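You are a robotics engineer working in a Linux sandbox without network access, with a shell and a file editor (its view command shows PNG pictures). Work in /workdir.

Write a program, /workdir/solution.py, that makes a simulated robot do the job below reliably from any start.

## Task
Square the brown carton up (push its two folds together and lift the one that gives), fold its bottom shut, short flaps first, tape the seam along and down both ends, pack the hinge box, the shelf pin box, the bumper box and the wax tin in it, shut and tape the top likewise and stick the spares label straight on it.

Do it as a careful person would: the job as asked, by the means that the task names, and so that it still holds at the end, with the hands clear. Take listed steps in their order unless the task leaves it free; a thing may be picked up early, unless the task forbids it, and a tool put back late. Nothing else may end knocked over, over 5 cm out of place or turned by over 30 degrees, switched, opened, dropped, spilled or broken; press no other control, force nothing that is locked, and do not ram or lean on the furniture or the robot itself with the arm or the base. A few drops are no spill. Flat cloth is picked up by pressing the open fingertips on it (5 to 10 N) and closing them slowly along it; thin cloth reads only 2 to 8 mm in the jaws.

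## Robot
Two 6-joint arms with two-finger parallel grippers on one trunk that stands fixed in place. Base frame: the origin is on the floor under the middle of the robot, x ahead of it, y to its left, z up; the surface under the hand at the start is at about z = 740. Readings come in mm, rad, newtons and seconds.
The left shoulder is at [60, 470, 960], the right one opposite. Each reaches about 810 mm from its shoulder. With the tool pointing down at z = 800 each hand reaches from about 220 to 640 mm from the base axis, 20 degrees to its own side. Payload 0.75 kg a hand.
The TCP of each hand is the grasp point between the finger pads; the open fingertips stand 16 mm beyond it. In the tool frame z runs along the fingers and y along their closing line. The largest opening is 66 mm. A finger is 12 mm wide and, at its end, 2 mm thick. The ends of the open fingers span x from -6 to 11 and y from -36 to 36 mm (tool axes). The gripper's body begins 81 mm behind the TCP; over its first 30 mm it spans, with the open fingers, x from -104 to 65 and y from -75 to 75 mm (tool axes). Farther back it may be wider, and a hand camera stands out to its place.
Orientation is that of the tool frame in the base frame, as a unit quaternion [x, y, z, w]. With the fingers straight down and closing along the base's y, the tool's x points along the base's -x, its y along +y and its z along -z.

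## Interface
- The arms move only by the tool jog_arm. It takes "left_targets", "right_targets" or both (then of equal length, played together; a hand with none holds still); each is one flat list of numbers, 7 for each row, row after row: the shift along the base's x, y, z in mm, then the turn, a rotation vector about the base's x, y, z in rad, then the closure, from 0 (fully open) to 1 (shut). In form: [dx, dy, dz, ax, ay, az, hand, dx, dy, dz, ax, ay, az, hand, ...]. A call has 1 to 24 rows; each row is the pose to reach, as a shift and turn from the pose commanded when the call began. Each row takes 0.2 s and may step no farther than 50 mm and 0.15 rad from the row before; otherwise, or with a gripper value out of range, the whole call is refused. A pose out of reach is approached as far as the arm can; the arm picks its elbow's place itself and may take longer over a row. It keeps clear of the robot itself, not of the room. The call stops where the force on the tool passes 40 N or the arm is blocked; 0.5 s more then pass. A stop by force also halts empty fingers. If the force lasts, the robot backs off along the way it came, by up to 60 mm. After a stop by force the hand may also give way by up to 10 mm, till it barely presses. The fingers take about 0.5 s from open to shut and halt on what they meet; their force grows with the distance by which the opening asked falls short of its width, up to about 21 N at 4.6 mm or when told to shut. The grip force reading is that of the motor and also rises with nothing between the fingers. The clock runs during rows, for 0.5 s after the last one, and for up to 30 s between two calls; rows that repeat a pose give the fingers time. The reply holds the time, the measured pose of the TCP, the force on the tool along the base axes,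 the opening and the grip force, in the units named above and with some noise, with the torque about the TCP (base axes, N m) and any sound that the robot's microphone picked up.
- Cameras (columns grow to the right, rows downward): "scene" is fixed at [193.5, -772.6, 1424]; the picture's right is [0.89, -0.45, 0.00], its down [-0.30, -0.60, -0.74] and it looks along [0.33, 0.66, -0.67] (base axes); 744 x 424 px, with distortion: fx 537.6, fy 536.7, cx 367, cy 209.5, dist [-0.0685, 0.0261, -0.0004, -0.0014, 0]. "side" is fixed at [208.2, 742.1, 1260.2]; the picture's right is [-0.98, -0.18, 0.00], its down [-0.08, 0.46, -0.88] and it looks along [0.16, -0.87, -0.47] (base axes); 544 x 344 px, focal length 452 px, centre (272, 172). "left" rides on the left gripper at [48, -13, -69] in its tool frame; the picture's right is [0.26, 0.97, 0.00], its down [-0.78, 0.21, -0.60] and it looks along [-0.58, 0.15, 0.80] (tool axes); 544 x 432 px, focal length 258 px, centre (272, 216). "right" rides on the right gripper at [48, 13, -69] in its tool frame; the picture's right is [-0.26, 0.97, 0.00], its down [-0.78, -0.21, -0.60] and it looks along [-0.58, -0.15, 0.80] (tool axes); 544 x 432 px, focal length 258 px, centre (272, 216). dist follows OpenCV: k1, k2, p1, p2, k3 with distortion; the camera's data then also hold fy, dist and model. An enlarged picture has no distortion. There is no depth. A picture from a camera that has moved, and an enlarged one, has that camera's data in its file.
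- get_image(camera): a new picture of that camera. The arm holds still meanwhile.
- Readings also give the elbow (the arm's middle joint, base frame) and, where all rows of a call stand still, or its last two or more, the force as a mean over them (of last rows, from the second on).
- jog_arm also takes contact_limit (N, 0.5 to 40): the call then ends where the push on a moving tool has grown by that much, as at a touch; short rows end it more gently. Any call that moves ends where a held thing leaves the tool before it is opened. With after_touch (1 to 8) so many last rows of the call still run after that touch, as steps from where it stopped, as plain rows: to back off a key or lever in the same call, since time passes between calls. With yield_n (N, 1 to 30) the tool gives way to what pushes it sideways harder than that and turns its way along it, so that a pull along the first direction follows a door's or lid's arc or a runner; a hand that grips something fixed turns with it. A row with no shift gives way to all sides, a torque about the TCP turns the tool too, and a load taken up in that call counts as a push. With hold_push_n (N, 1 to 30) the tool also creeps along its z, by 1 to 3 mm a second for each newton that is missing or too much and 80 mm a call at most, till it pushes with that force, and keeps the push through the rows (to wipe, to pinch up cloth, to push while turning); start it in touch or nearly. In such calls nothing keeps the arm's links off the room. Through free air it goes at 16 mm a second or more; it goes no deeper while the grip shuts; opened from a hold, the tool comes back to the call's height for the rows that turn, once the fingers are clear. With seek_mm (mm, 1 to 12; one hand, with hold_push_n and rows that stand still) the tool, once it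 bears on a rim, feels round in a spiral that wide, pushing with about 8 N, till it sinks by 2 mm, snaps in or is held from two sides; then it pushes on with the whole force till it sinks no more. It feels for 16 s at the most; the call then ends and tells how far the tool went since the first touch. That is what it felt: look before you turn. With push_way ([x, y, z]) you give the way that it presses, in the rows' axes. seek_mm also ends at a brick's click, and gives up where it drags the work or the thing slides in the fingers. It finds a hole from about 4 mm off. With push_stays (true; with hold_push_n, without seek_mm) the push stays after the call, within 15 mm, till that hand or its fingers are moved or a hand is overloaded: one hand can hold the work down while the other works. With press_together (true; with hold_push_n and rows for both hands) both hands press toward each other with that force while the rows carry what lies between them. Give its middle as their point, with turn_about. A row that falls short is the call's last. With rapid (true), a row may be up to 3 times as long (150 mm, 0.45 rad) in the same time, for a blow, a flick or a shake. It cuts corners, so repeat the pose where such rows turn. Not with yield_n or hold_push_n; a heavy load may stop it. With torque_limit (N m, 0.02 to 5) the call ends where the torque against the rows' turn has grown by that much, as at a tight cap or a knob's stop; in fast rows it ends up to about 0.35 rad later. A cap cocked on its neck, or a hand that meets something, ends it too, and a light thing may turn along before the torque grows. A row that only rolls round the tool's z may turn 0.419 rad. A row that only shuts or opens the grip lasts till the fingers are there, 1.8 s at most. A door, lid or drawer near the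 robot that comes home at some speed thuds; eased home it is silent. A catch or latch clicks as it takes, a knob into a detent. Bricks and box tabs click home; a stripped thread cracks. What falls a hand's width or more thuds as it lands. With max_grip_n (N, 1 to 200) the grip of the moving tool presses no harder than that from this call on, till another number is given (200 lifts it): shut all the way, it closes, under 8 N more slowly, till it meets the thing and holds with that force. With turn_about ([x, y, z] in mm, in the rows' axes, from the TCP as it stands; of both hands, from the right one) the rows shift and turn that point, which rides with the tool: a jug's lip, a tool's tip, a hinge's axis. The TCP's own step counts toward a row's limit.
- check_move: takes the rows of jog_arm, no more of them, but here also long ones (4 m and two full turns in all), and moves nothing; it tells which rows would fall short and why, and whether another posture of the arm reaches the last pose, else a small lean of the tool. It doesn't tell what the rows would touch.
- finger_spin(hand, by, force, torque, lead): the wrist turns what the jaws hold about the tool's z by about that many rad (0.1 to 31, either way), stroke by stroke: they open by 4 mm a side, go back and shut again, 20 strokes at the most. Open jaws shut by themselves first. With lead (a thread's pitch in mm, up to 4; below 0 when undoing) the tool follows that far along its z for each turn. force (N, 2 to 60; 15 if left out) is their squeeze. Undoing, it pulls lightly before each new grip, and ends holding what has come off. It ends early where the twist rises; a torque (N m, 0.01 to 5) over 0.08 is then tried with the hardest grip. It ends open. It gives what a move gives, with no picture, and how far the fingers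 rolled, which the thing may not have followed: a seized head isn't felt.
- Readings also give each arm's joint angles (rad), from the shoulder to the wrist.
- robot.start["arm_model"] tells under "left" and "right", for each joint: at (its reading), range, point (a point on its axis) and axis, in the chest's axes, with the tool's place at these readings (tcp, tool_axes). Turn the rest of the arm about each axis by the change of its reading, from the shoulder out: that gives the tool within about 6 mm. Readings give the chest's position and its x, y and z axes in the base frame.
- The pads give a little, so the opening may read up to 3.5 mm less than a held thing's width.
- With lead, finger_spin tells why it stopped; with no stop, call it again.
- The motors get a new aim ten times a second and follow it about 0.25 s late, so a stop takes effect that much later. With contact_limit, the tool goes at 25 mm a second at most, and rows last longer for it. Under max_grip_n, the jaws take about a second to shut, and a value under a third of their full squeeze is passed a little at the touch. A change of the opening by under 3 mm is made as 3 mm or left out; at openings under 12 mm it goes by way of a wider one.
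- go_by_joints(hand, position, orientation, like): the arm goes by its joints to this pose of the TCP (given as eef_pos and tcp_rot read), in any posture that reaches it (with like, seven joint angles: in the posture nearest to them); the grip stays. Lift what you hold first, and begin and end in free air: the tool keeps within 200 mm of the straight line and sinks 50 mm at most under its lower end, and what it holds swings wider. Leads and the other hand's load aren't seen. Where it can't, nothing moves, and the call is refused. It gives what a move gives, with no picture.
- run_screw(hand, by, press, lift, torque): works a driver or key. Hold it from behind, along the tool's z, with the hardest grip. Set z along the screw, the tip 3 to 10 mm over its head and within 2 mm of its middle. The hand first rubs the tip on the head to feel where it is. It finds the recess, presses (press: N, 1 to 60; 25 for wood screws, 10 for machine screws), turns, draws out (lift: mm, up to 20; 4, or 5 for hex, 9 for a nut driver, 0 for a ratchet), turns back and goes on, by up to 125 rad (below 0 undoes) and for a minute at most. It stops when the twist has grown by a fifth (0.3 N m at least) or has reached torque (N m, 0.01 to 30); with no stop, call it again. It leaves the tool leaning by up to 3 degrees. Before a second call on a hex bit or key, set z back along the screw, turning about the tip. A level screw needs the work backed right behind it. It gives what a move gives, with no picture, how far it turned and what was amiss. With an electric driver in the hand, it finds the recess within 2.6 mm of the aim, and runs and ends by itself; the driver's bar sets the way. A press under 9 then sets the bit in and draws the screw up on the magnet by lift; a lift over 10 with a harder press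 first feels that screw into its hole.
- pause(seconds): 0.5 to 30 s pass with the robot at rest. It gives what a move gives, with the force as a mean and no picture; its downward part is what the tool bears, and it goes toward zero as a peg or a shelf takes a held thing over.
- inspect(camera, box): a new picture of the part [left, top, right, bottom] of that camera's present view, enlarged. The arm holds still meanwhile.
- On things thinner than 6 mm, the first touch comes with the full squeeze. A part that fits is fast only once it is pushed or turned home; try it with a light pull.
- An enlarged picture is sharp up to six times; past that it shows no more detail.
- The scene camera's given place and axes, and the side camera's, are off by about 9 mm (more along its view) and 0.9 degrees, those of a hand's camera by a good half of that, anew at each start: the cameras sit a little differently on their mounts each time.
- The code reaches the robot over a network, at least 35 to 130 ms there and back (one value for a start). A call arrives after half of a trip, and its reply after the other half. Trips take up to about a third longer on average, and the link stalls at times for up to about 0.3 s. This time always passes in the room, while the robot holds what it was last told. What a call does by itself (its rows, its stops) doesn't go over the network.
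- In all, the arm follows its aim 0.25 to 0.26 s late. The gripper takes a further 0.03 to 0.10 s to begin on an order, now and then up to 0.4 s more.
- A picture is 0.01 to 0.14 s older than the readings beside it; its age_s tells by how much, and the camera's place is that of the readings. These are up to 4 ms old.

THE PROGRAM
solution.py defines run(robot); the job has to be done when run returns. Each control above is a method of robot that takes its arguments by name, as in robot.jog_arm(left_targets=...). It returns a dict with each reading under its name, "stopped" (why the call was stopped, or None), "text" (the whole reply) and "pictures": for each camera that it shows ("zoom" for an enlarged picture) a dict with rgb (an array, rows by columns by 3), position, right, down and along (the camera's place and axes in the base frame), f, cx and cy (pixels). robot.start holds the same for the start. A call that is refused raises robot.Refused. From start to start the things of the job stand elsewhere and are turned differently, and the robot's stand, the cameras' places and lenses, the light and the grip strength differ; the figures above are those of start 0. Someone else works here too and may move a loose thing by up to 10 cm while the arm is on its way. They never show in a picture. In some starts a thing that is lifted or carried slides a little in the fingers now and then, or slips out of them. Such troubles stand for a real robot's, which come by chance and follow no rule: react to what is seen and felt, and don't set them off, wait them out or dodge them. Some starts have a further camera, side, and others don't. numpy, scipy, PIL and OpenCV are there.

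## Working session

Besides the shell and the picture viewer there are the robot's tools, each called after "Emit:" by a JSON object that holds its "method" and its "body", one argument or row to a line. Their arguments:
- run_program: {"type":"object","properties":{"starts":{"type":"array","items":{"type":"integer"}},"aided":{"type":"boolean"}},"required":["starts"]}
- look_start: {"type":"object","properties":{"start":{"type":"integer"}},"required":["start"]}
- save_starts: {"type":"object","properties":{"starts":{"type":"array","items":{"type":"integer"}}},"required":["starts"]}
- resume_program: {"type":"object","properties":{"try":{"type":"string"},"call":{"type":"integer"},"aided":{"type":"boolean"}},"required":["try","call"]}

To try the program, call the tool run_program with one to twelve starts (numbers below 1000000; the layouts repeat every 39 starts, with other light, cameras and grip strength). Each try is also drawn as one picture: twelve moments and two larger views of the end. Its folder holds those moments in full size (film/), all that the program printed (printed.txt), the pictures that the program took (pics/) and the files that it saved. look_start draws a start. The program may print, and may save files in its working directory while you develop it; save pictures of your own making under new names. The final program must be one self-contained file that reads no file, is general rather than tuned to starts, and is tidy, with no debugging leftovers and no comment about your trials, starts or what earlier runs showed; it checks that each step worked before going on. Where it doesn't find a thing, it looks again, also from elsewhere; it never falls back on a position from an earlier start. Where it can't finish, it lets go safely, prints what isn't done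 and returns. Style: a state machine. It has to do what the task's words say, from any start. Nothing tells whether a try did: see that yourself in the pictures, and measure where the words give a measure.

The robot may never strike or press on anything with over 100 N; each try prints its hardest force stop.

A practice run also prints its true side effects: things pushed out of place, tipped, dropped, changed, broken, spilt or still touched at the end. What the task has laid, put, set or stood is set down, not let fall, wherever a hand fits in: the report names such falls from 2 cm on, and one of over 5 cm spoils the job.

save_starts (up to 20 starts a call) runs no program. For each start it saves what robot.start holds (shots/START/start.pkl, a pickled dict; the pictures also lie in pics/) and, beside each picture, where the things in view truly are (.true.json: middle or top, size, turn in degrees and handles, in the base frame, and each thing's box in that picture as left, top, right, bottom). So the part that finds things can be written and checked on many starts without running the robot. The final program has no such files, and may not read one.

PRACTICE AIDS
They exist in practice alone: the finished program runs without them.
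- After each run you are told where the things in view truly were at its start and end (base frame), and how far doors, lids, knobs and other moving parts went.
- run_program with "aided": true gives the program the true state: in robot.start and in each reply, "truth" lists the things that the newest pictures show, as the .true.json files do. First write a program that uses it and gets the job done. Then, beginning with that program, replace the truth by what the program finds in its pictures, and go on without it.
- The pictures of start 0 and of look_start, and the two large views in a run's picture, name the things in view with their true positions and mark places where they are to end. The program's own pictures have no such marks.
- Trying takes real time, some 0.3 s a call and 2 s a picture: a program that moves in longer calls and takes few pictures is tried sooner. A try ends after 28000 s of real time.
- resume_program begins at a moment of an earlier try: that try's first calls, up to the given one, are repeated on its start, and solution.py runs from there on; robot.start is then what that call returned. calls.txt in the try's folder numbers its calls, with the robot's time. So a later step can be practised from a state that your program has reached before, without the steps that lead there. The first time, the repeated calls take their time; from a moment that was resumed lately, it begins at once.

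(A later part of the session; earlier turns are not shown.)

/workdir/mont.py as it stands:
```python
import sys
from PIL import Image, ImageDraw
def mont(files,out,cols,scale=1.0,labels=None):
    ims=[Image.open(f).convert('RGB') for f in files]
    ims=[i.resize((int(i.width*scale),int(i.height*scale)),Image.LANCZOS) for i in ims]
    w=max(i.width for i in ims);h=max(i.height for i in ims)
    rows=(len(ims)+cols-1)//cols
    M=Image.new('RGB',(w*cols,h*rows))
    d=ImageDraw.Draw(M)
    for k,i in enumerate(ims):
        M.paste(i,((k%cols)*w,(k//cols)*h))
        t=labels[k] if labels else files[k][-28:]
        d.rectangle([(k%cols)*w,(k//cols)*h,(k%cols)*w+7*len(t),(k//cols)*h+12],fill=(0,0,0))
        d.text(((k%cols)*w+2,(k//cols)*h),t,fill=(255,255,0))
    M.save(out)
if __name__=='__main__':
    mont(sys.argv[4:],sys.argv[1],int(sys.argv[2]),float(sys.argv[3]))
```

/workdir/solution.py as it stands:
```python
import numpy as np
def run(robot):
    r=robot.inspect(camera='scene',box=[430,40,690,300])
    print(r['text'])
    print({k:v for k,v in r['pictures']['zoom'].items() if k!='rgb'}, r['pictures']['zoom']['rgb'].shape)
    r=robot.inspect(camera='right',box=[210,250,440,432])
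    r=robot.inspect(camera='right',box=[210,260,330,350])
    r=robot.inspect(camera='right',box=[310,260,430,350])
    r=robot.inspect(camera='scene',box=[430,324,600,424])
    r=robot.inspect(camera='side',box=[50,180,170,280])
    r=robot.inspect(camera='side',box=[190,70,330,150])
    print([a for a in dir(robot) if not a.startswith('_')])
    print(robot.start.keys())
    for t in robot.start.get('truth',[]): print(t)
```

View /workdir/v/a.png

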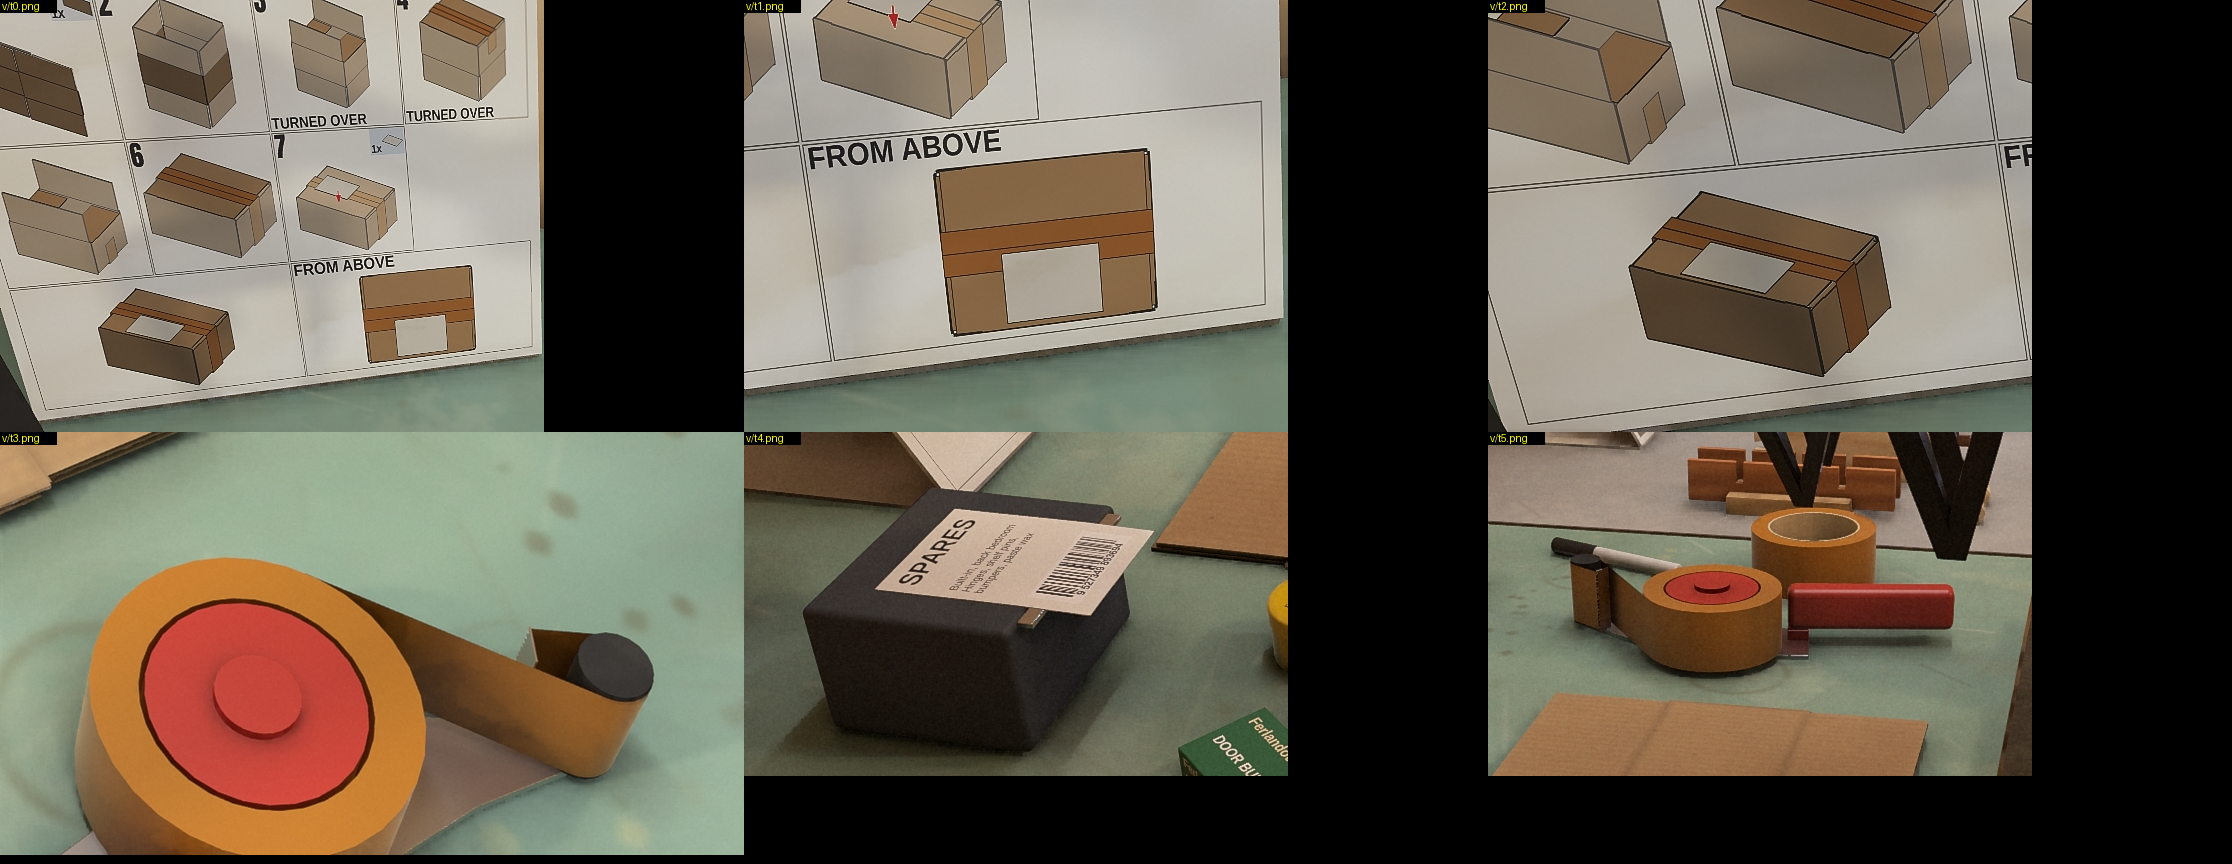

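```bash
cd /workdir; cat > lib0.py <<'E'
import numpy as np, cv2, time, pickle
from scipy.spatial.transform import Rotation as Rot
np.set_printoptions(precision=1,suppress=True,linewidth=200)
def V(*a): return np.array(a,float)
def unit(v): v=np.asarray(v,float); return v/np.linalg.norm(v)
def rotm(v): return Rot.from_rotvec(v).as_matrix()
def rotv(R): return Rot.from_matrix(R).as_rotvec()
def RX(d): return rotm(V(1,0,0)*np.radians(d))
def RY(d): return rotm(V(0,1,0)*np.radians(d))
def RZ(d): return rotm(V(0,0,1)*np.radians(d))
DOWN=np.diag([-1.,1,-1])
def frame(z,y):
    z=unit(z); y=unit(np.asarray(y,float)-z*np.dot(y,z)); return np.column_stack([np.cross(y,z),y,z])
class Bot:
    def __init__(s,robot,grip=None):
        s.r=robot; s.last=robot.start
        s.g=grip or {'left':0.,'right':0.}
        s.truth=robot.start.get('truth')
    def up(s,r):
        if 'left_eef_pos' in r: s.last=r
        if 'truth' in r: s.truth=r['truth']
        return r
    def p(s,h): return np.array(s.last[h+'_eef_pos'],float)
    def R(s,h): return Rot.from_quat(s.last[h+'_tcp_rot']).as_matrix()
    def F(s,h): return np.array(s.last[h+'_wrist_force'],float)
    def q(s,h): return np.array(s.last[h+'_joint angles'],float)
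    def path(s,h,way,step=30,astep=0.12):
        """way: list of (p,R,g) ; returns dense absolute list"""
        out=[];p0,R0,g0=s.p(h),s.R(h),s.g[h]
        for p,R,g in way:
            p=p0 if p is None else np.asarray(p,float); R=R0 if R is None else R; g=g0 if g is None else g
            w=rotv(R@R0.T); n=max(1,int(np.ceil(max(np.linalg.norm(p-p0)/step,np.linalg.norm(w)/astep))))
            for i in range(1,n+1): out.append((p0+(p-p0)*i/n,rotm(w*i/n)@R0,g))
            p0,R0,g0=p,R,g
        return out
    def play(s,paths,**kw):
        n=max(len(p) for p in paths.values())
        paths={h:p+[p[-1]]*(n-len(p)) for h,p in paths.items()}
        ref={h:(s.p(h),s.R(h)) for h in paths}
        for i in range(0,n,24):
            a={}
            for h,P in paths.items():
                rows=[]
                for p,R,g in P[i:i+24]:
                    rows+=[*(p-ref[h][0]),*rotv(R@ref[h][1].T),g]
                a[h+'_targets']=[float(x) for x in rows]
                ref[h]=P[i:i+24][-1][:2]; s.g[h]=P[i:i+24][-1][2]
            r=s.up(s.r.jog_arm(**a,**kw))
            if r['stopped']: print('STOP',r['stopped']); break
        return r
    def go(s,h,p=None,R=None,g=None,step=30,astep=0.12,fix=0,**kw):
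        if p is None: p=s.p(h)
        if R is None: R=s.R(h)
        r=s.play({h:s.path(h,[(p,R,g)],step,astep)},**kw)
        for i in range(fix):
            r=s.play({h:s.path(h,[(p,R,g)],step,astep)},**kw)
        return r
    def grip(s,h,g,n=1,**kw):
        s.g[h]=g
        return s.up(s.r.jog_arm(**{h+'_targets':[0,0,0,0,0,0,g]*n},**kw))
    def show(s,tag='',hs=('left','right')):
        for h in hs:
            print(tag,h[0],'t',s.last['clock'],'p',s.p(h),'z',np.round(s.R(h)[:,2],2).tolist(),'y',np.round(s.R(h)[:,1],2).tolist(),'F',s.F(h),'T',s.last[h+'_wrist_torque'],'op',s.last[h+'_opening'],s.last[h+'_grasp_force'],'q',np.round(s.q(h),2).tolist())
    def pic(s,c): return s.up(s.r.get_image(camera=c))['pictures'][c]
    def zoom(s,c,box): return s.up(s.r.inspect(camera=c,box=[int(b) for b in box]))['pictures']['zoom']
    def th(s,name):
        for t in s.truth or []:
            if t['name']==name: return t
    def carton(s,tag=''):
        o=[]
        for t in s.truth or []:
            n=t['name']
            if n=='brown carton': o.append(f"C{t['centre']} yaw{t['yaw']} tilt{t['tilt']}")
            elif n.startswith('brown carton') and 'now' in t: o.append(''.join(w[0] if w!='bottom' else 'B' for w in n.split()[2:])+f"={t['now']:.0f}")
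        print(tag,' '.join(o))
def proj(cam,P):
    d=np.atleast_2d(P)-cam['position']; x=d@cam['right'];y=d@cam['down'];z=d@cam['along']
    return np.stack([cam['cx']+cam['f']*x/z,cam['cy']+cam['f']*y/z],-1)
E
cat > e.py <<'E'
def run(robot):
    b=Bot(robot)
    t=time.time()
    r=b.go('right',V(380,-480,960),DOWN); print(r['text'],r.keys(),r.get('pictures',{}).keys()); b.show('a',['right'])
    r=b.go('right',V(380,-480,960),DOWN); b.show('b',['right'])
    r=b.go('right',V(380,-480,960),DOWN); b.show('c',['right'])
    print(time.time()-t)
    b.pic('right'); print(b.th('red tape gun'))
    b.go('right',V(440,-500,900),DOWN,fix=1); b.show('d',['right'])
    b.pic('right'); print(b.th('red tape gun'))
    b.go('right',V(330,-500,900),DOWN,fix=1); b.show('d',['right'])
    b.pic('right'); print(b.th('red tape gun'))
    b.go('right',V(500,-520,900),DOWN,fix=1); b.show('d',['right'])
    b.pic('right'); print(b.th('red tape gun'))
    print(time.time()-t)
    print([t['name'] for t in b.truth])
E
cat > mk.sh <<'E'
#!/bin/bash
cat lib0.py e.py > solution.py; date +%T
E
chmod +x mk.sh; ./mk.sh
```

```text
05:46:16
```

Emit:
{"method": "run_program", "body": {
  "starts": [0],
  "aided": true
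}}

```text
start 0: the program ran to its end; ended at 11 s after 13 calls; force stops 0; side effects: none; picture: runs/005_start0/film.png
truly, at the start (base frame, mm): brown carton middle [460.0, -98.0, 742.0], turned -90.0 degrees; hinge box middle [367.0, 90.0, 760.0], turned -70.0 degrees; brown carton inside top [415.0, -98.0, 828.0], turned -90.0 degrees; shelf pin box middle [328.0, 222.0, 755.0], turned 138.0 degrees; bumper box middle [453.0, 215.0, 752.0], turned 140.0 degrees; wax tin middle [465.0, 92.0, 757.0], turned -99.0 degrees; spares label middle [605.0, 142.0, 815.0], turned -90.0 degrees; brown carton back bottom flap middle [366.0, -268.0, 752.0], turned to 0.0 degrees (shut 90.0, open 0.0); brown carton front bottom flap middle [366.0, -98.0, 742.0], turned to 0.0 degrees (shut 90.0, open 0.0); brown carton back wall middle [460.0, -268.0, 752.0], turned to 178.0 degrees (shut 90.0, open 0.0); brown carton left bottom flap middle [370.0, -63.0, 749.0], turned to 0.0 degrees (shut 90.0, open 0.0); brown carton right bottom flap middle [370.0, -303.0, 745.0], turned to -0.0 degrees (shut 90.0, open 0.0); brown carton left wall middle [460.0, -63.0, 749.0], turned to 2.0 degrees (shut 90.0, open 0.0); brown carton right wall middle [460.0, -303.0, 745.0], turned to 2.0 degrees (shut 90.0, open 0.0); brown carton back top flap middle [554.0, -268.0, 752.0], turned to 0.0 degrees (shut 90.0, open 0.0); brown carton front top flap middle [554.0, -98.0, 742.0], turned to 0.0 degrees (shut 90.0, open 0.0)
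truly, at the end (base frame, mm): brown carton middle [460.0, -98.0, 742.0], turned -90.0 degrees; hinge box middle [367.0, 90.0, 760.0], turned -70.0 degrees; brown carton inside top [415.0, -98.0, 828.0], turned -90.0 degrees; shelf pin box middle [328.0, 222.0, 755.0], turned 138.0 degrees; bumper box middle [453.0, 215.0, 752.0], turned 140.0 degrees; wax tin middle [465.0, 92.0, 757.0], turned -99.0 degrees; spares label middle [605.0, 142.0, 815.0], turned -90.0 degrees; red tape gun middle [474.0, -529.0, 769.0], turned 10.0 degrees; packing tape roll middle [460.0, -693.0, 764.0], turned 90.0 degrees; brown carton right wall middle [460.0, -303.0, 745.0], turned to 2.0 degrees (shut 90.0, open 0.0); brown carton right top flap middle [550.0, -303.0, 745.0], turned to -0.0 degrees (shut 90.0, open 0.0); marker pen middle [640.0, -697.0, 747.0], turned -20.0 degrees; brown carton back wall middle [460.0, -268.0, 752.0], turned to 178.0 degrees (shut 90.0, open 0.0); brown carton back top flap middle [554.0, -268.0, 752.0], turned to 0.0 degrees (shut 90.0, open 0.0); brown carton right bottom flap middle [370.0, -303.0, 745.0], turned to -0.0 degrees (shut 90.0, open 0.0); brown carton back bottom flap middle [366.0, -268.0, 752.0], turned to 0.0 degrees (shut 90.0, open 0.0)
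truly, parts that move: brown carton back bottom flap turns from 90 (shut) to 0 (open) degrees: 0 at the start, 0 to 0 on the way, 0 at the end; brown carton front bottom flap turns from 90 (shut) to 0 (open) degrees: 0 at the start, 0 to 0 on the way, 0 at the end; brown carton back wall turns from 90 (shut) to 0 (open) degrees: 178 at the start, 178 to 178 on the way, 178 at the end; brown carton left bottom flap turns from 90 (shut) to 0 (open) degrees: 0 at the start, 0 to 0 on the way, 0 at the end; brown carton right bottom flap turns from 90 (shut) to 0 (open) degrees: -0 at the start, -0 to -0 on the way, -0 at the end; brown carton left wall turns from 90 (shut) to 0 (open) degrees: 2 at the start, 2 to 2 on the way, 2 at the end; brown carton right wall turns from 90 (shut) to 0 (open) degrees: 2 at the start, 2 to 2 on the way, 2 at the end; brown carton back top flap turns from 90 (shut) to 0 (open) degrees: 0 at the start, 0 to 0 on the way, 0 at the end
eft_wrist_torque', 'left_opening', 'left_grasp_force', 'left_joint angles', 'left_elbow', 'right_eef_pos', 'right_tcp_rot', 'right_wrist_force', 'right_wrist_torque', 'right_opening', 'right_grasp_force', 'right_joint angles', 'right_elbow', "right joints allow a turn about the tool's z of", 'chest position', 'chest axes', 'truth', 'pictures']) dict_keys([])
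a r t 2.6 p [ 380.6 -479.4  962.2] z [-0.0, 0.01, -1.0] y [0.0, 1.0, 0.01] F [5.1 0.3 0.5] T [-0.02, 0.09, -0.05] op 65.9 0.1 q [-0.04, -0.07, 0.0, 1.98, 0.01, 1.23, -0.04]
b r t 3.4 p [ 379.9 -481.4  960. ] z [-0.0, 0.01, -1.0] y [0.0, 1.0, 0.01] F [ 5.5 -0.1 -0.2] T [0.09, 0.06, 0.04] op 65.9 0.0 q [-0.04, -0.07, 0.0, 1.99, 0.0, 1.22, -0.04]
c r t 4.1 p [ 381.  -480.2  959.6] z [0.0, 0.0, -1.0] y [0.0, 1.0, 0.0] F [ 5.5 -0.6 -0.3] T [0.06, 0.09, -0.02] op 65.9 0.0 q [-0.03, -0.07, 0.0, 1.99, 0.0, 1.21, -0.03]
2.8951263427734375
{'name': 'red tape gun', 'centre': [474.0, -529.0, 769.0], 'size': [307.0, 125.0, 58.0], 'yaw': 10.0, 'tilt': 0, 'foot_top_z': [740.0, 798.0], 'handles': [[385.0, -562.0, 769.0]]}
d r t 6.4 p [ 440.1 -500.2  900.1] z [0.0, -0.01, -1.0] y [0.0, 1.0, -0.01] F [-4.7  1.4 -0.5] T [-0.01, -0.05, -0.04] op 65.9 0.0 q [-0.08, 0.2, 0.0, 1.87, -0.01, 1.07, -0.08]
{'name': 'red tape gun', 'centre': [474.0, -529.0, 769.0], 'size': [307.0, 125.0, 58.0], 'yaw': 10.0, 'tilt': 0, 'foot_top_z': [740.0, 798.0], 'handles': [[385.0, -562.0, 769.0]]}
d r t 8.6 p [ 329.1 -501.3  900.7] z [0.0, 0.0, -1.0] y [-0.0, 1.0, 0.0] F [ 4.8 -1.   0. ] T [0.04, 0.1, 0.05] op 65.9 0.0 q [-0.12, -0.13, 0.0, 2.28, 0.0, 0.99, -0.12]
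{'name': 'red tape gun', 'centre': [474.0, -529.0, 769.0], 'size': [307.0, 125.0, 58.0], 'yaw': 10.0, 'tilt': 0, 'foot_top_z': [740.0, 798.0], 'handles': [[385.0, -562.0, 769.0]]}
d r t 11.2 p [ 501.2 -519.9  899.8] z [-0.0, 0.0, -1.0] y [0.01, 1.0, -0.0] F [-7.   0.5 -1.1] T [-0.07, -0.05, 0.01] op 65.9 0.1 q [-0.11, 0.39, 0.0, 1.58, 0.0, 1.18, -0.11]
{'name': 'red tape gun', 'centre': [474.0, -529.0, 769.0], 'size': [307.0, 125.0, 58.0], 'yaw': 10.0, 'tilt': 0, 'foot_top_z': [740.0, 798.0], 'handles': [[385.0, -562.0, 769.0]]}
9.980083465576172
['brown carton', 'hinge box', 'brown carton inside', 'shelf pin box', 'bumper box', 'wax tin', 'spares label', 'red tape gun', 'packing tape roll', 'brown carton right wall', 'brown carton right top flap', 'marker pen', 'brown carton back wall', 'brown carton back top flap', 'brown carton right bottom flap', 'brown carton back bottom flap']
```

```bash
cd /workdir; head -c 900 runs/005_start0/printed.txt; python3 mont.py v/a.png 2 1.3 runs/005_start0/pics/0{0[1-9],1*}_right.png; ls runs/005_start0/pics
```

```text
clock: 2.6
left_eef_pos: [261.0, 125.5, 1076.2]
left_tcp_rot: [0.002, 1.0, 0.009, -0.006]
left_wrist_force: [-0.7, 1.5, -1.5]
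left_wrist_torque: [-0.03, 0.0, -0.03]
left_opening: 65.9
left_grasp_force: 0.0
left_joint angles: [1.042, 0.154, 0.0, 1.323, 0.002, 1.688, 1.038]
left_elbow: [113.0, 380.1, 1246.9]
right_eef_pos: [380.6, -479.4, 962.2]
right_tcp_rot: [0.001, 1.0, 0.006, -0.002]
right_wrist_force: [5.1, 0.3, 0.5]
right_wrist_torque: [-0.02, 0.09, -0.05]
right_opening: 65.9
right_grasp_force: 0.1
right_joint angles: [-0.037, -0.066, 0.0, 1.983, 0.014, 1.23, -0.04]
right_elbow: [98.8, -471.0, 1262.9]
right joints allow a turn about the tool's z of: [2.967, -2.967]
chest position: [0.1, -0.1, 960.0]
chest axes: [[1.0, 0.0, 0.0], [0.0, 1.0, 0.0], [0.0, 0.0, 1.0]] dict_keys(['stopped', 'text', 'clock', 'left_eef_pos', 'left_tcp_rot', 'left_wrist_force', 'left_wrist_torque', 'left_openi000_left.json
000_left.png
000_right.json
000_right.png
000_scene.json
000_scene.png
000_side.json
000_side.png
004_right.json
004_right.png
008_right.json
008_right.png
011_right.json
011_right.png
015_right.json
015_right.png
```

View /workdir/v/a.png

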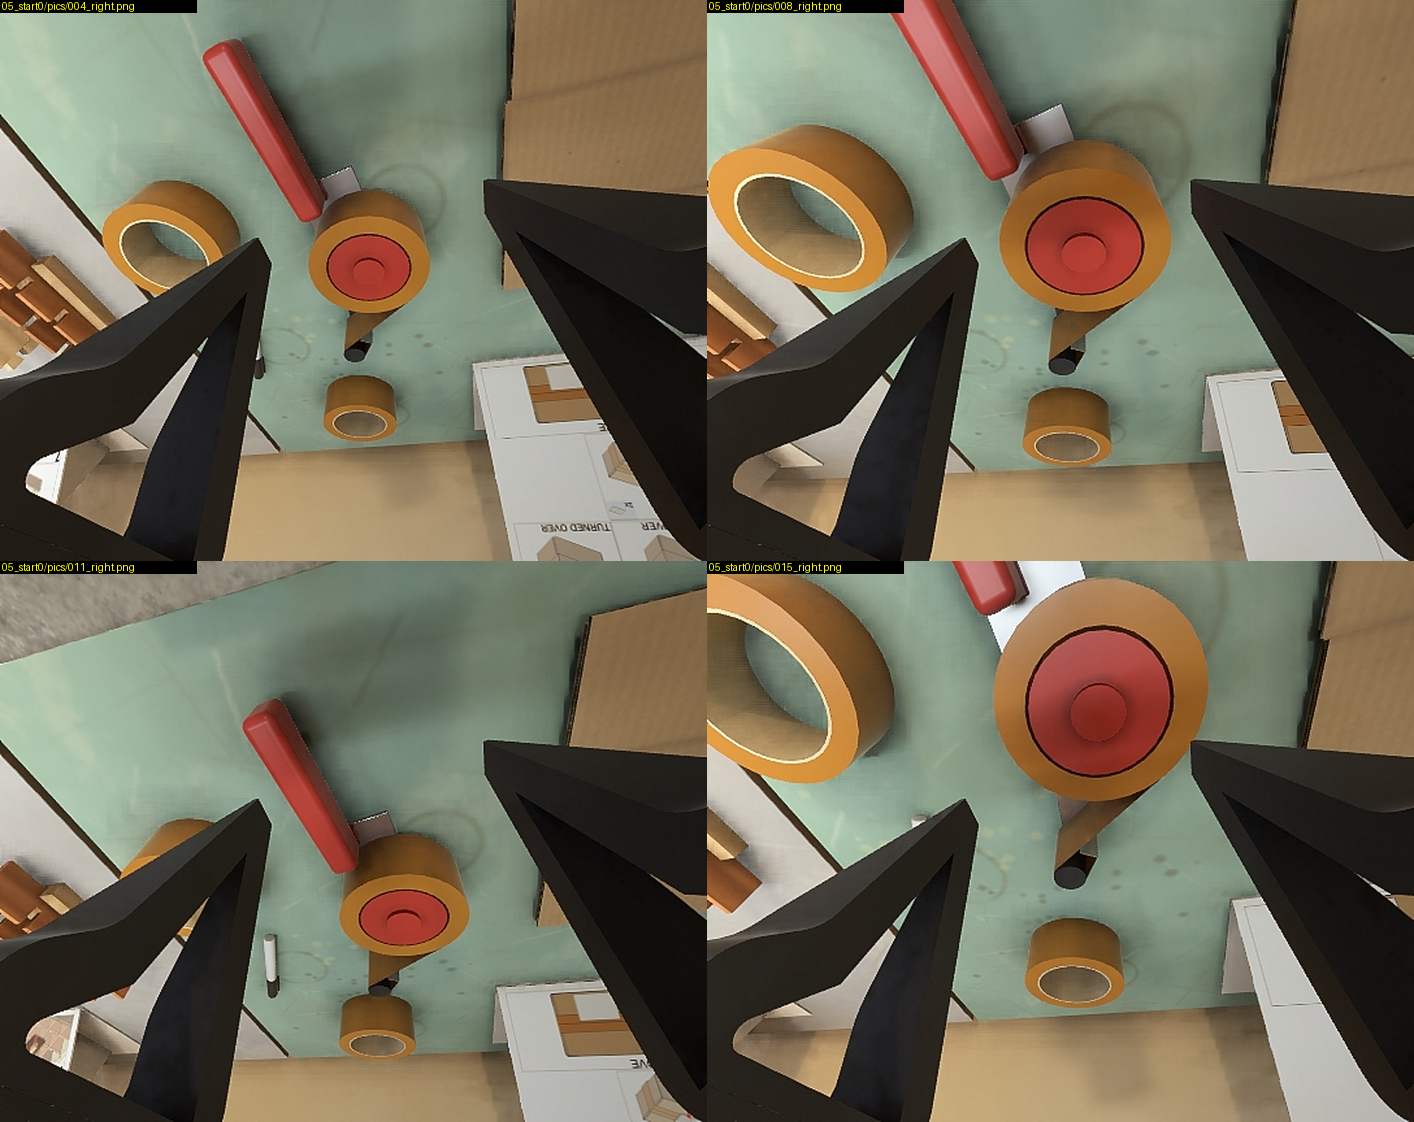

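```bash
cd /workdir; cat > e.py <<'E'
def look(b,h,P,half,tag):
    c=b.pic(h); u=proj(c,P)[0]
    z=b.zoom(h,[max(0,u[0]-half),max(0,u[1]-half),min(544,u[0]+half),min(432,u[1]+half)])
def run(robot):
    b=Bot(robot)
    R=RZ(90)@DOWN@RY(25)
    b.go('right',V(560,-500,900),R,fix=1); b.show('d',['right'])
    look(b,'right',V(600,-505,780),70,'')
    b.go('right',V(480,-520,950),R,fix=1); b.show('d',['right'])
    b.pic('right')
    R=RZ(-90)@DOWN@RY(25)
    b.go('right',V(480,-520,950),DOWN)
    b.go('right',V(590,-480,880),R,fix=1); b.show('d',['right'])
    look(b,'right',V(600,-505,780),70,'')
    b.go('right',V(590,-470,850),RZ(-90)@DOWN,fix=1); b.show('d',['right'])
    look(b,'right',V(600,-505,770),70,'')
E
./mk.sh
```

```text
05:47:25
```

Emit:
{"method": "resume_program", "body": {
  "try": "005_start0",
  "call": 13,
  "aided": true
}}

```text
start 0: the program ran to its end; ended at 28 s after 16 calls; force stops 0; side effects: none; picture: runs/006_start0/film.png
truly, at the start (base frame, mm): brown carton middle [460.0, -98.0, 742.0], turned -90.0 degrees; hinge box middle [367.0, 90.0, 760.0], turned -70.0 degrees; brown carton inside top [415.0, -98.0, 828.0], turned -90.0 degrees; shelf pin box middle [328.0, 222.0, 755.0], turned 138.0 degrees; bumper box middle [453.0, 215.0, 752.0], turned 140.0 degrees; wax tin middle [465.0, 92.0, 757.0], turned -99.0 degrees; spares label middle [605.0, 142.0, 815.0], turned -90.0 degrees; brown carton back bottom flap middle [366.0, -268.0, 752.0], turned to 0.0 degrees (shut 90.0, open 0.0); brown carton front bottom flap middle [366.0, -98.0, 742.0], turned to 0.0 degrees (shut 90.0, open 0.0); brown carton back wall middle [460.0, -268.0, 752.0], turned to 178.0 degrees (shut 90.0, open 0.0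); brown carton left bottom flap middle [370.0, -63.0, 749.0], turned to 0.0 degrees (shut 90.0, open 0.0); brown carton right bottom flap middle [370.0, -303.0, 745.0], turned to -0.0 degrees (shut 90.0, open 0.0); brown carton left wall middle [460.0, -63.0, 749.0], turned to 2.0 degrees (shut 90.0, open 0.0); brown carton right wall middle [460.0, -303.0, 745.0], turned to 2.0 degrees (shut 90.0, open 0.0); brown carton back top flap middle [554.0, -268.0, 752.0], turned to 0.0 degrees (shut 90.0, open 0.0); brown carton front top flap middle [554.0, -98.0, 742.0], turned to 0.0 degrees (shut 90.0, open 0.0)
truly, at the end (base frame, mm): brown carton middle [460.0, -98.0, 742.0], turned -90.0 degrees; hinge box middle [367.0, 90.0, 760.0], turned -70.0 degrees; brown carton inside top [415.0, -98.0, 828.0], turned -90.0 degrees; shelf pin box middle [328.0, 222.0, 755.0], turned 138.0 degrees; bumper box middle [453.0, 215.0, 752.0], turned 140.0 degrees; wax tin middle [465.0, 92.0, 757.0], turned -99.0 degrees; spares label middle [605.0, 142.0, 815.0], turned -90.0 degrees; red tape gun middle [474.0, -529.0, 769.0], turned 10.0 degrees; brown carton right top flap middle [550.0, -303.0, 745.0], turned to -0.0 degrees (shut 90.0, open 0.0); brown carton back top flap middle [554.0, -268.0, 752.0], turned to 0.0 degrees (shut 90.0, open 0.0); brown carton right wall middle [460.0, -303.0, 745.0], turned to 2.0 degrees (shut 90.0, open 0.0); packing tape roll middle [790.0, -588.0, 764.0], turned 90.0 degrees; marker pen middle [640.0, -697.0, 747.0], turned -20.0 degrees; brown carton back wall middle [460.0, -268.0, 752.0], turned to 178.0 degrees (shut 90.0, open 0.0); packing tape roll middle [460.0, -693.0, 764.0], turned 90.0 degrees; brown carton right bottom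 flap middle [370.0, -303.0, 745.0], turned to -0.0 degrees (shut 90.0, open 0.0)
truly, parts that move: brown carton back bottom flap turns from 90 (shut) to 0 (open) degrees: 0 at the start, 0 to 0 on the way, 0 at the end; brown carton front bottom flap turns from 90 (shut) to 0 (open) degrees: 0 at the start, 0 to 0 on the way, 0 at the end; brown carton back wall turns from 90 (shut) to 0 (open) degrees: 178 at the start, 178 to 178 on the way, 178 at the end; brown carton left bottom flap turns from 90 (shut) to 0 (open) degrees: 0 at the start, 0 to 0 on the way, 0 at the end; brown carton right bottom flap turns from 90 (shut) to 0 (open) degrees: -0 at the start, -0 to -0 on the way, -0 at the end; brown carton left wall turns from 90 (shut) to 0 (open) degrees: 2 at the start, 2 to 2 on the way, 2 at the end; brown carton right wall turns from 90 (shut) to 0 (open) degrees: 2 at the start, 2 to 2 on the way, 2 at the end; brown carton back top flap turns from 90 (shut) to 0 (open) degrees: 0 at the start, 0 to 0 on the way, 0 at the end
d r t 15.4 p [ 563.  -499.2  896.6] z [0.0, -0.42, -0.91] y [-1.0, -0.02, 0.0] F [4.7 0.8 0.4] T [0.09, 0.11, 0.03] op 65.9 0.1 q [0.11, 0.61, 0.0, 1.28, -0.44, 1.32, -1.36]
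d r t 17.7 p [ 479.8 -520.3  950.2] z [-0.0, -0.43, -0.9] y [-1.0, 0.01, 0.0] F [ 7.1  1.  -1.2] T [-0.02, 0.03, -0.04] op 65.9 0.0 q [0.08, 0.28, 0.0, 1.64, -0.46, 1.3, -1.34]
d r t 25.2 p [ 593.3 -481.6  884.1] z [0.02, 0.42, -0.91] y [1.0, -0.02, 0.01] F [ 1.2 -0.2  2.7] T [-0.05, 0.09, 0.0] op 65.9 0.1 q [-0.18, 0.75, 0.0, 1.07, 0.44, 1.4, 1.32]
d r t 27.5 p [ 586.8 -472.8  842.5] z [-0.02, -0.01, -1.0] y [1.0, -0.0, -0.02] F [ 4.7 -0.3 -2.8] T [0.0, -0.07, 0.04] op 65.9 0.2 q [-0.0, 0.74, 0.0, 1.16, -0.01, 1.26, 1.57]
```

```bash
cd /workdir; cat > lr.sh <<'E'
#!/bin/bash
# montage of the pictures of the last run: lr.sh cols scale [glob]
d=$(ls -d runs/* | sort -V | tail -1)
python3 mont.py v/a.png ${1:-3} ${2:-1} $(ls $d/pics/${3:-*}.png | grep -v '/000_')
echo $d
E
chmod +x lr.sh; ./lr.sh 3 1.1
```

```text
runs/006_start0
```

View /workdir/v/a.png

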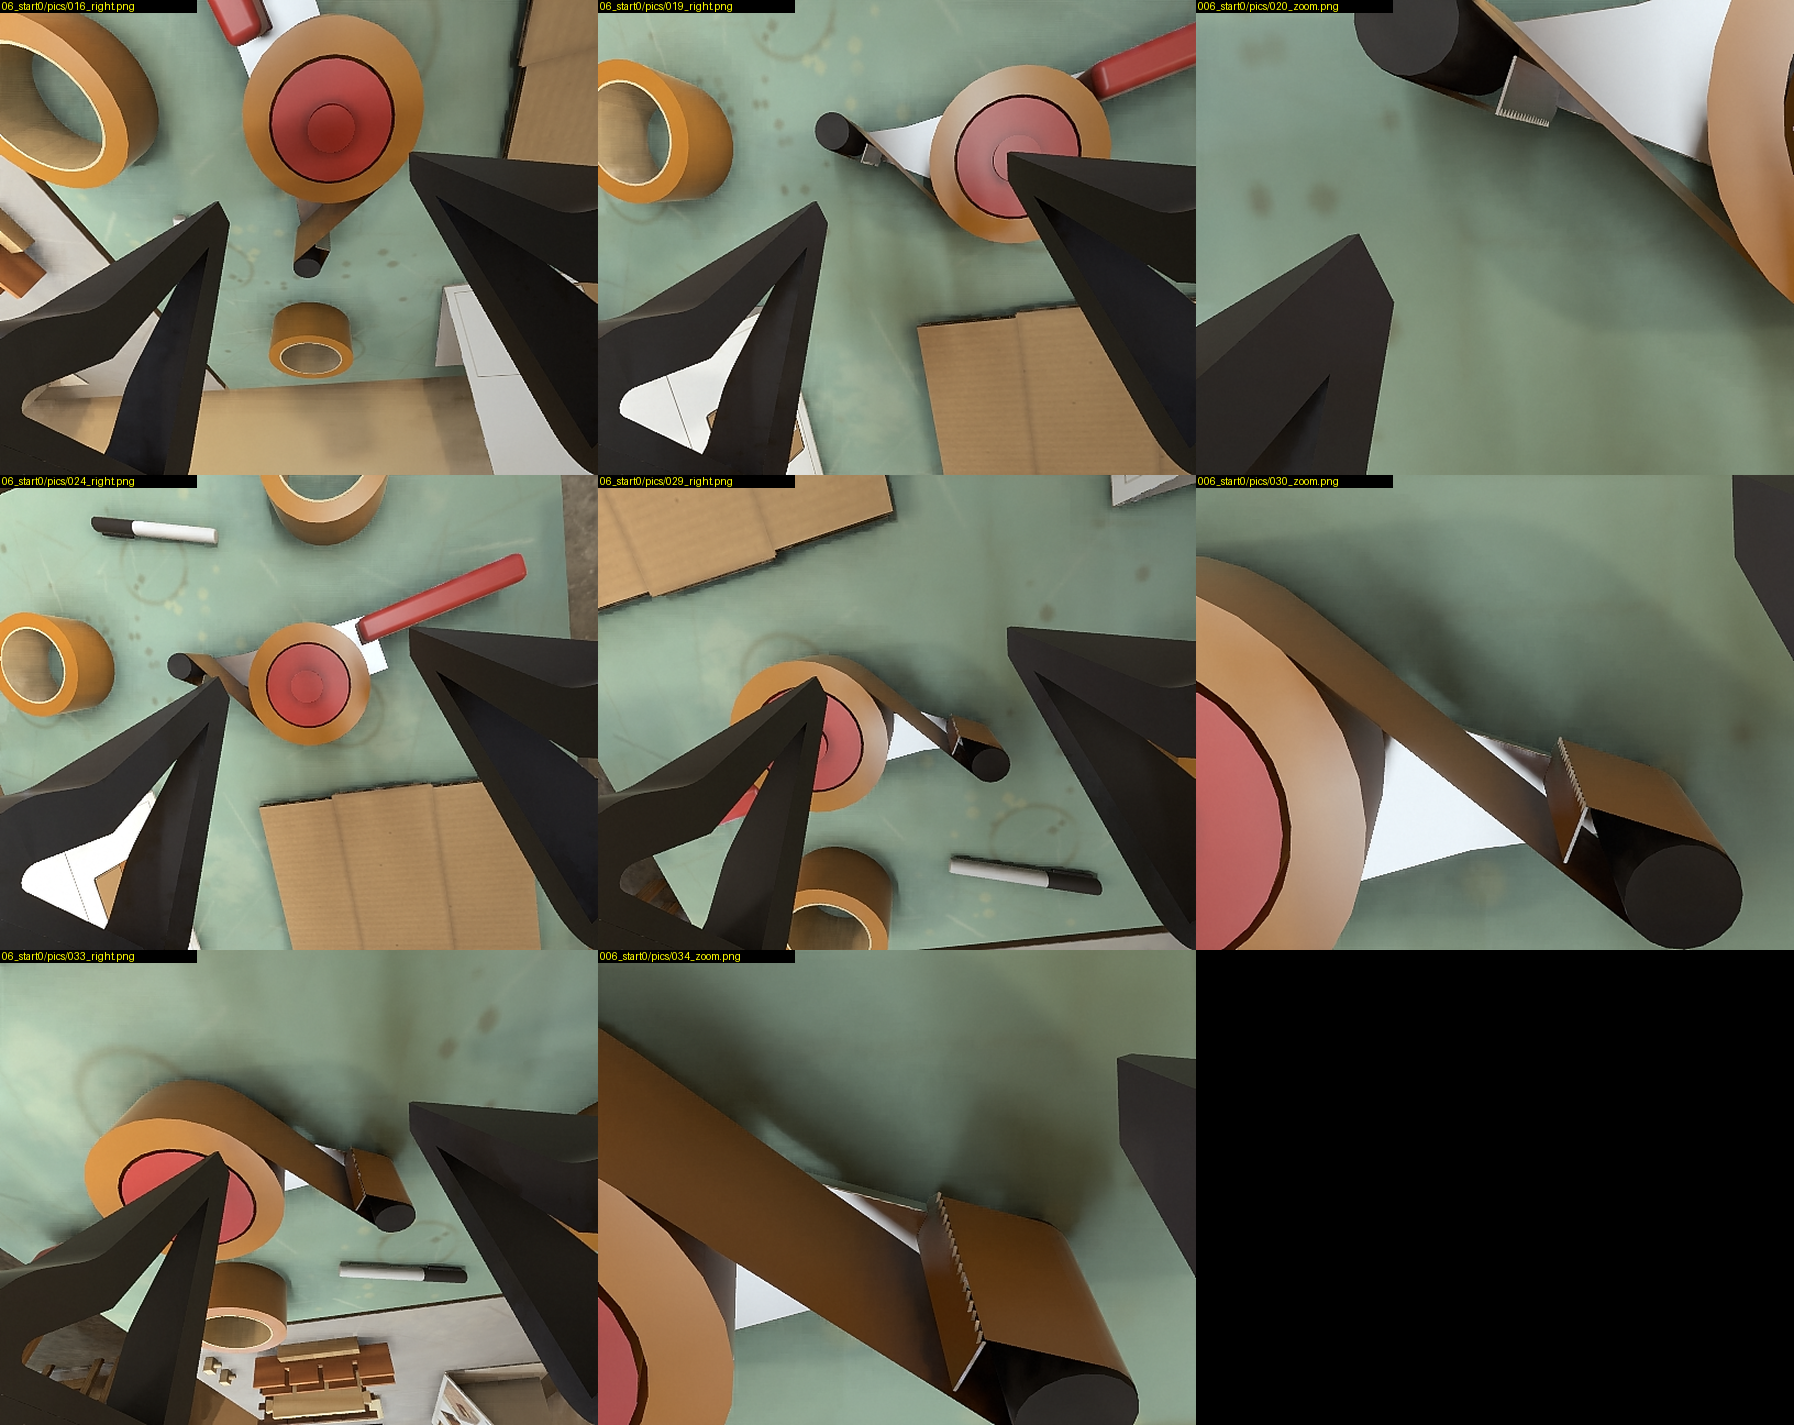

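```bash
cd /workdir; cat > ana.py <<'E'
import json,numpy as np,cv2
from lib0 import *
def load(f):
    f=f.replace('.png','').replace('.json','')
    c=json.load(open(f+'.json'))
    for k in ['position','right','down','along']: c[k]=np.array(c[k],float)
    c['rgb']=cv2.imread(f+'.png')[:,:,::-1].copy(); return c
def projd(c,P):
    d=np.atleast_2d(P)-c['position']; x=d@c['right'];y=d@c['down'];z=d@c['along']
    x=x/z;y=y/z
    if 'dist' in c:
        k1,k2,p1,p2,k3=c['dist']; r2=x*x+y*y; s=1+k1*r2+k2*r2*r2+k3*r2**3
        x,y=x*s+2*p1*x*y+p2*(r2+2*x*x),y*s+p1*(r2+2*y*y)+2*p2*x*y
    u=np.stack([c['cx']+c['f']*x,c['cy']+c.get('fy',c['f'])*y],-1); u[z<=1]=-1e4
    return u
def ortho(c,z,x0,x1,y0,y1,s=2.0,grid=20):
    """image: columns = +x, rows = -y"""
    X,Y=np.meshgrid(np.arange(x0,x1,1/s),np.arange(y1,y0,-1/s))
    u=projd(c,np.stack([X.ravel(),Y.ravel(),np.full(X.size,z)],1)).astype(np.float32)
    im=cv2.remap(c['rgb'],u[:,0].reshape(X.shape)-0.5,u[:,1].reshape(X.shape)-0.5,cv2.INTER_LINEAR)
    if grid:
        for x in range(int(np.ceil(x0/grid)*grid),x1,grid):
            for y in range(int(np.ceil(y0/grid)*grid),y1,grid):
                cv2.circle(im,(int((x-x0)*s),int((y1-y)*s)),1,(0,0,255),-1)
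            if x%(2*grid)==0: cv2.putText(im,str(x),(int((x-x0)*s)-12,10),0,0.35,(255,255,0),1)
        for y in range(int(np.ceil(y0/grid)*grid),y1,grid):
            if y%(2*grid)==0: cv2.putText(im,str(y),(0,int((y1-y)*s)+4),0,0.35,(255,255,0),1)
    return im
def save(im,f='v/a.png'): cv2.imwrite(f,np.ascontiguousarray(im[:,:,::-1]))
E
python3 - <<'E'
from ana import *
r='runs/006_start0/pics/'
ims=[ortho(load(r+n),794,300,660,-620,-440,2.5) for n in ['019_right','024_right','029_right']]+[ortho(load('runs/005_start0/pics/004_right'),794,300,660,-620,-440,2.5)]
im2=[ortho(load(r+n),794,540,660,-540,-460,5,10) for n in ['020_zoom','030_zoom','034_zoom']]
save(np.vstack([np.hstack(ims[:2]),np.hstack(ims[2:]),np.hstack(im2)]))
E
```

```text
(no output)
```

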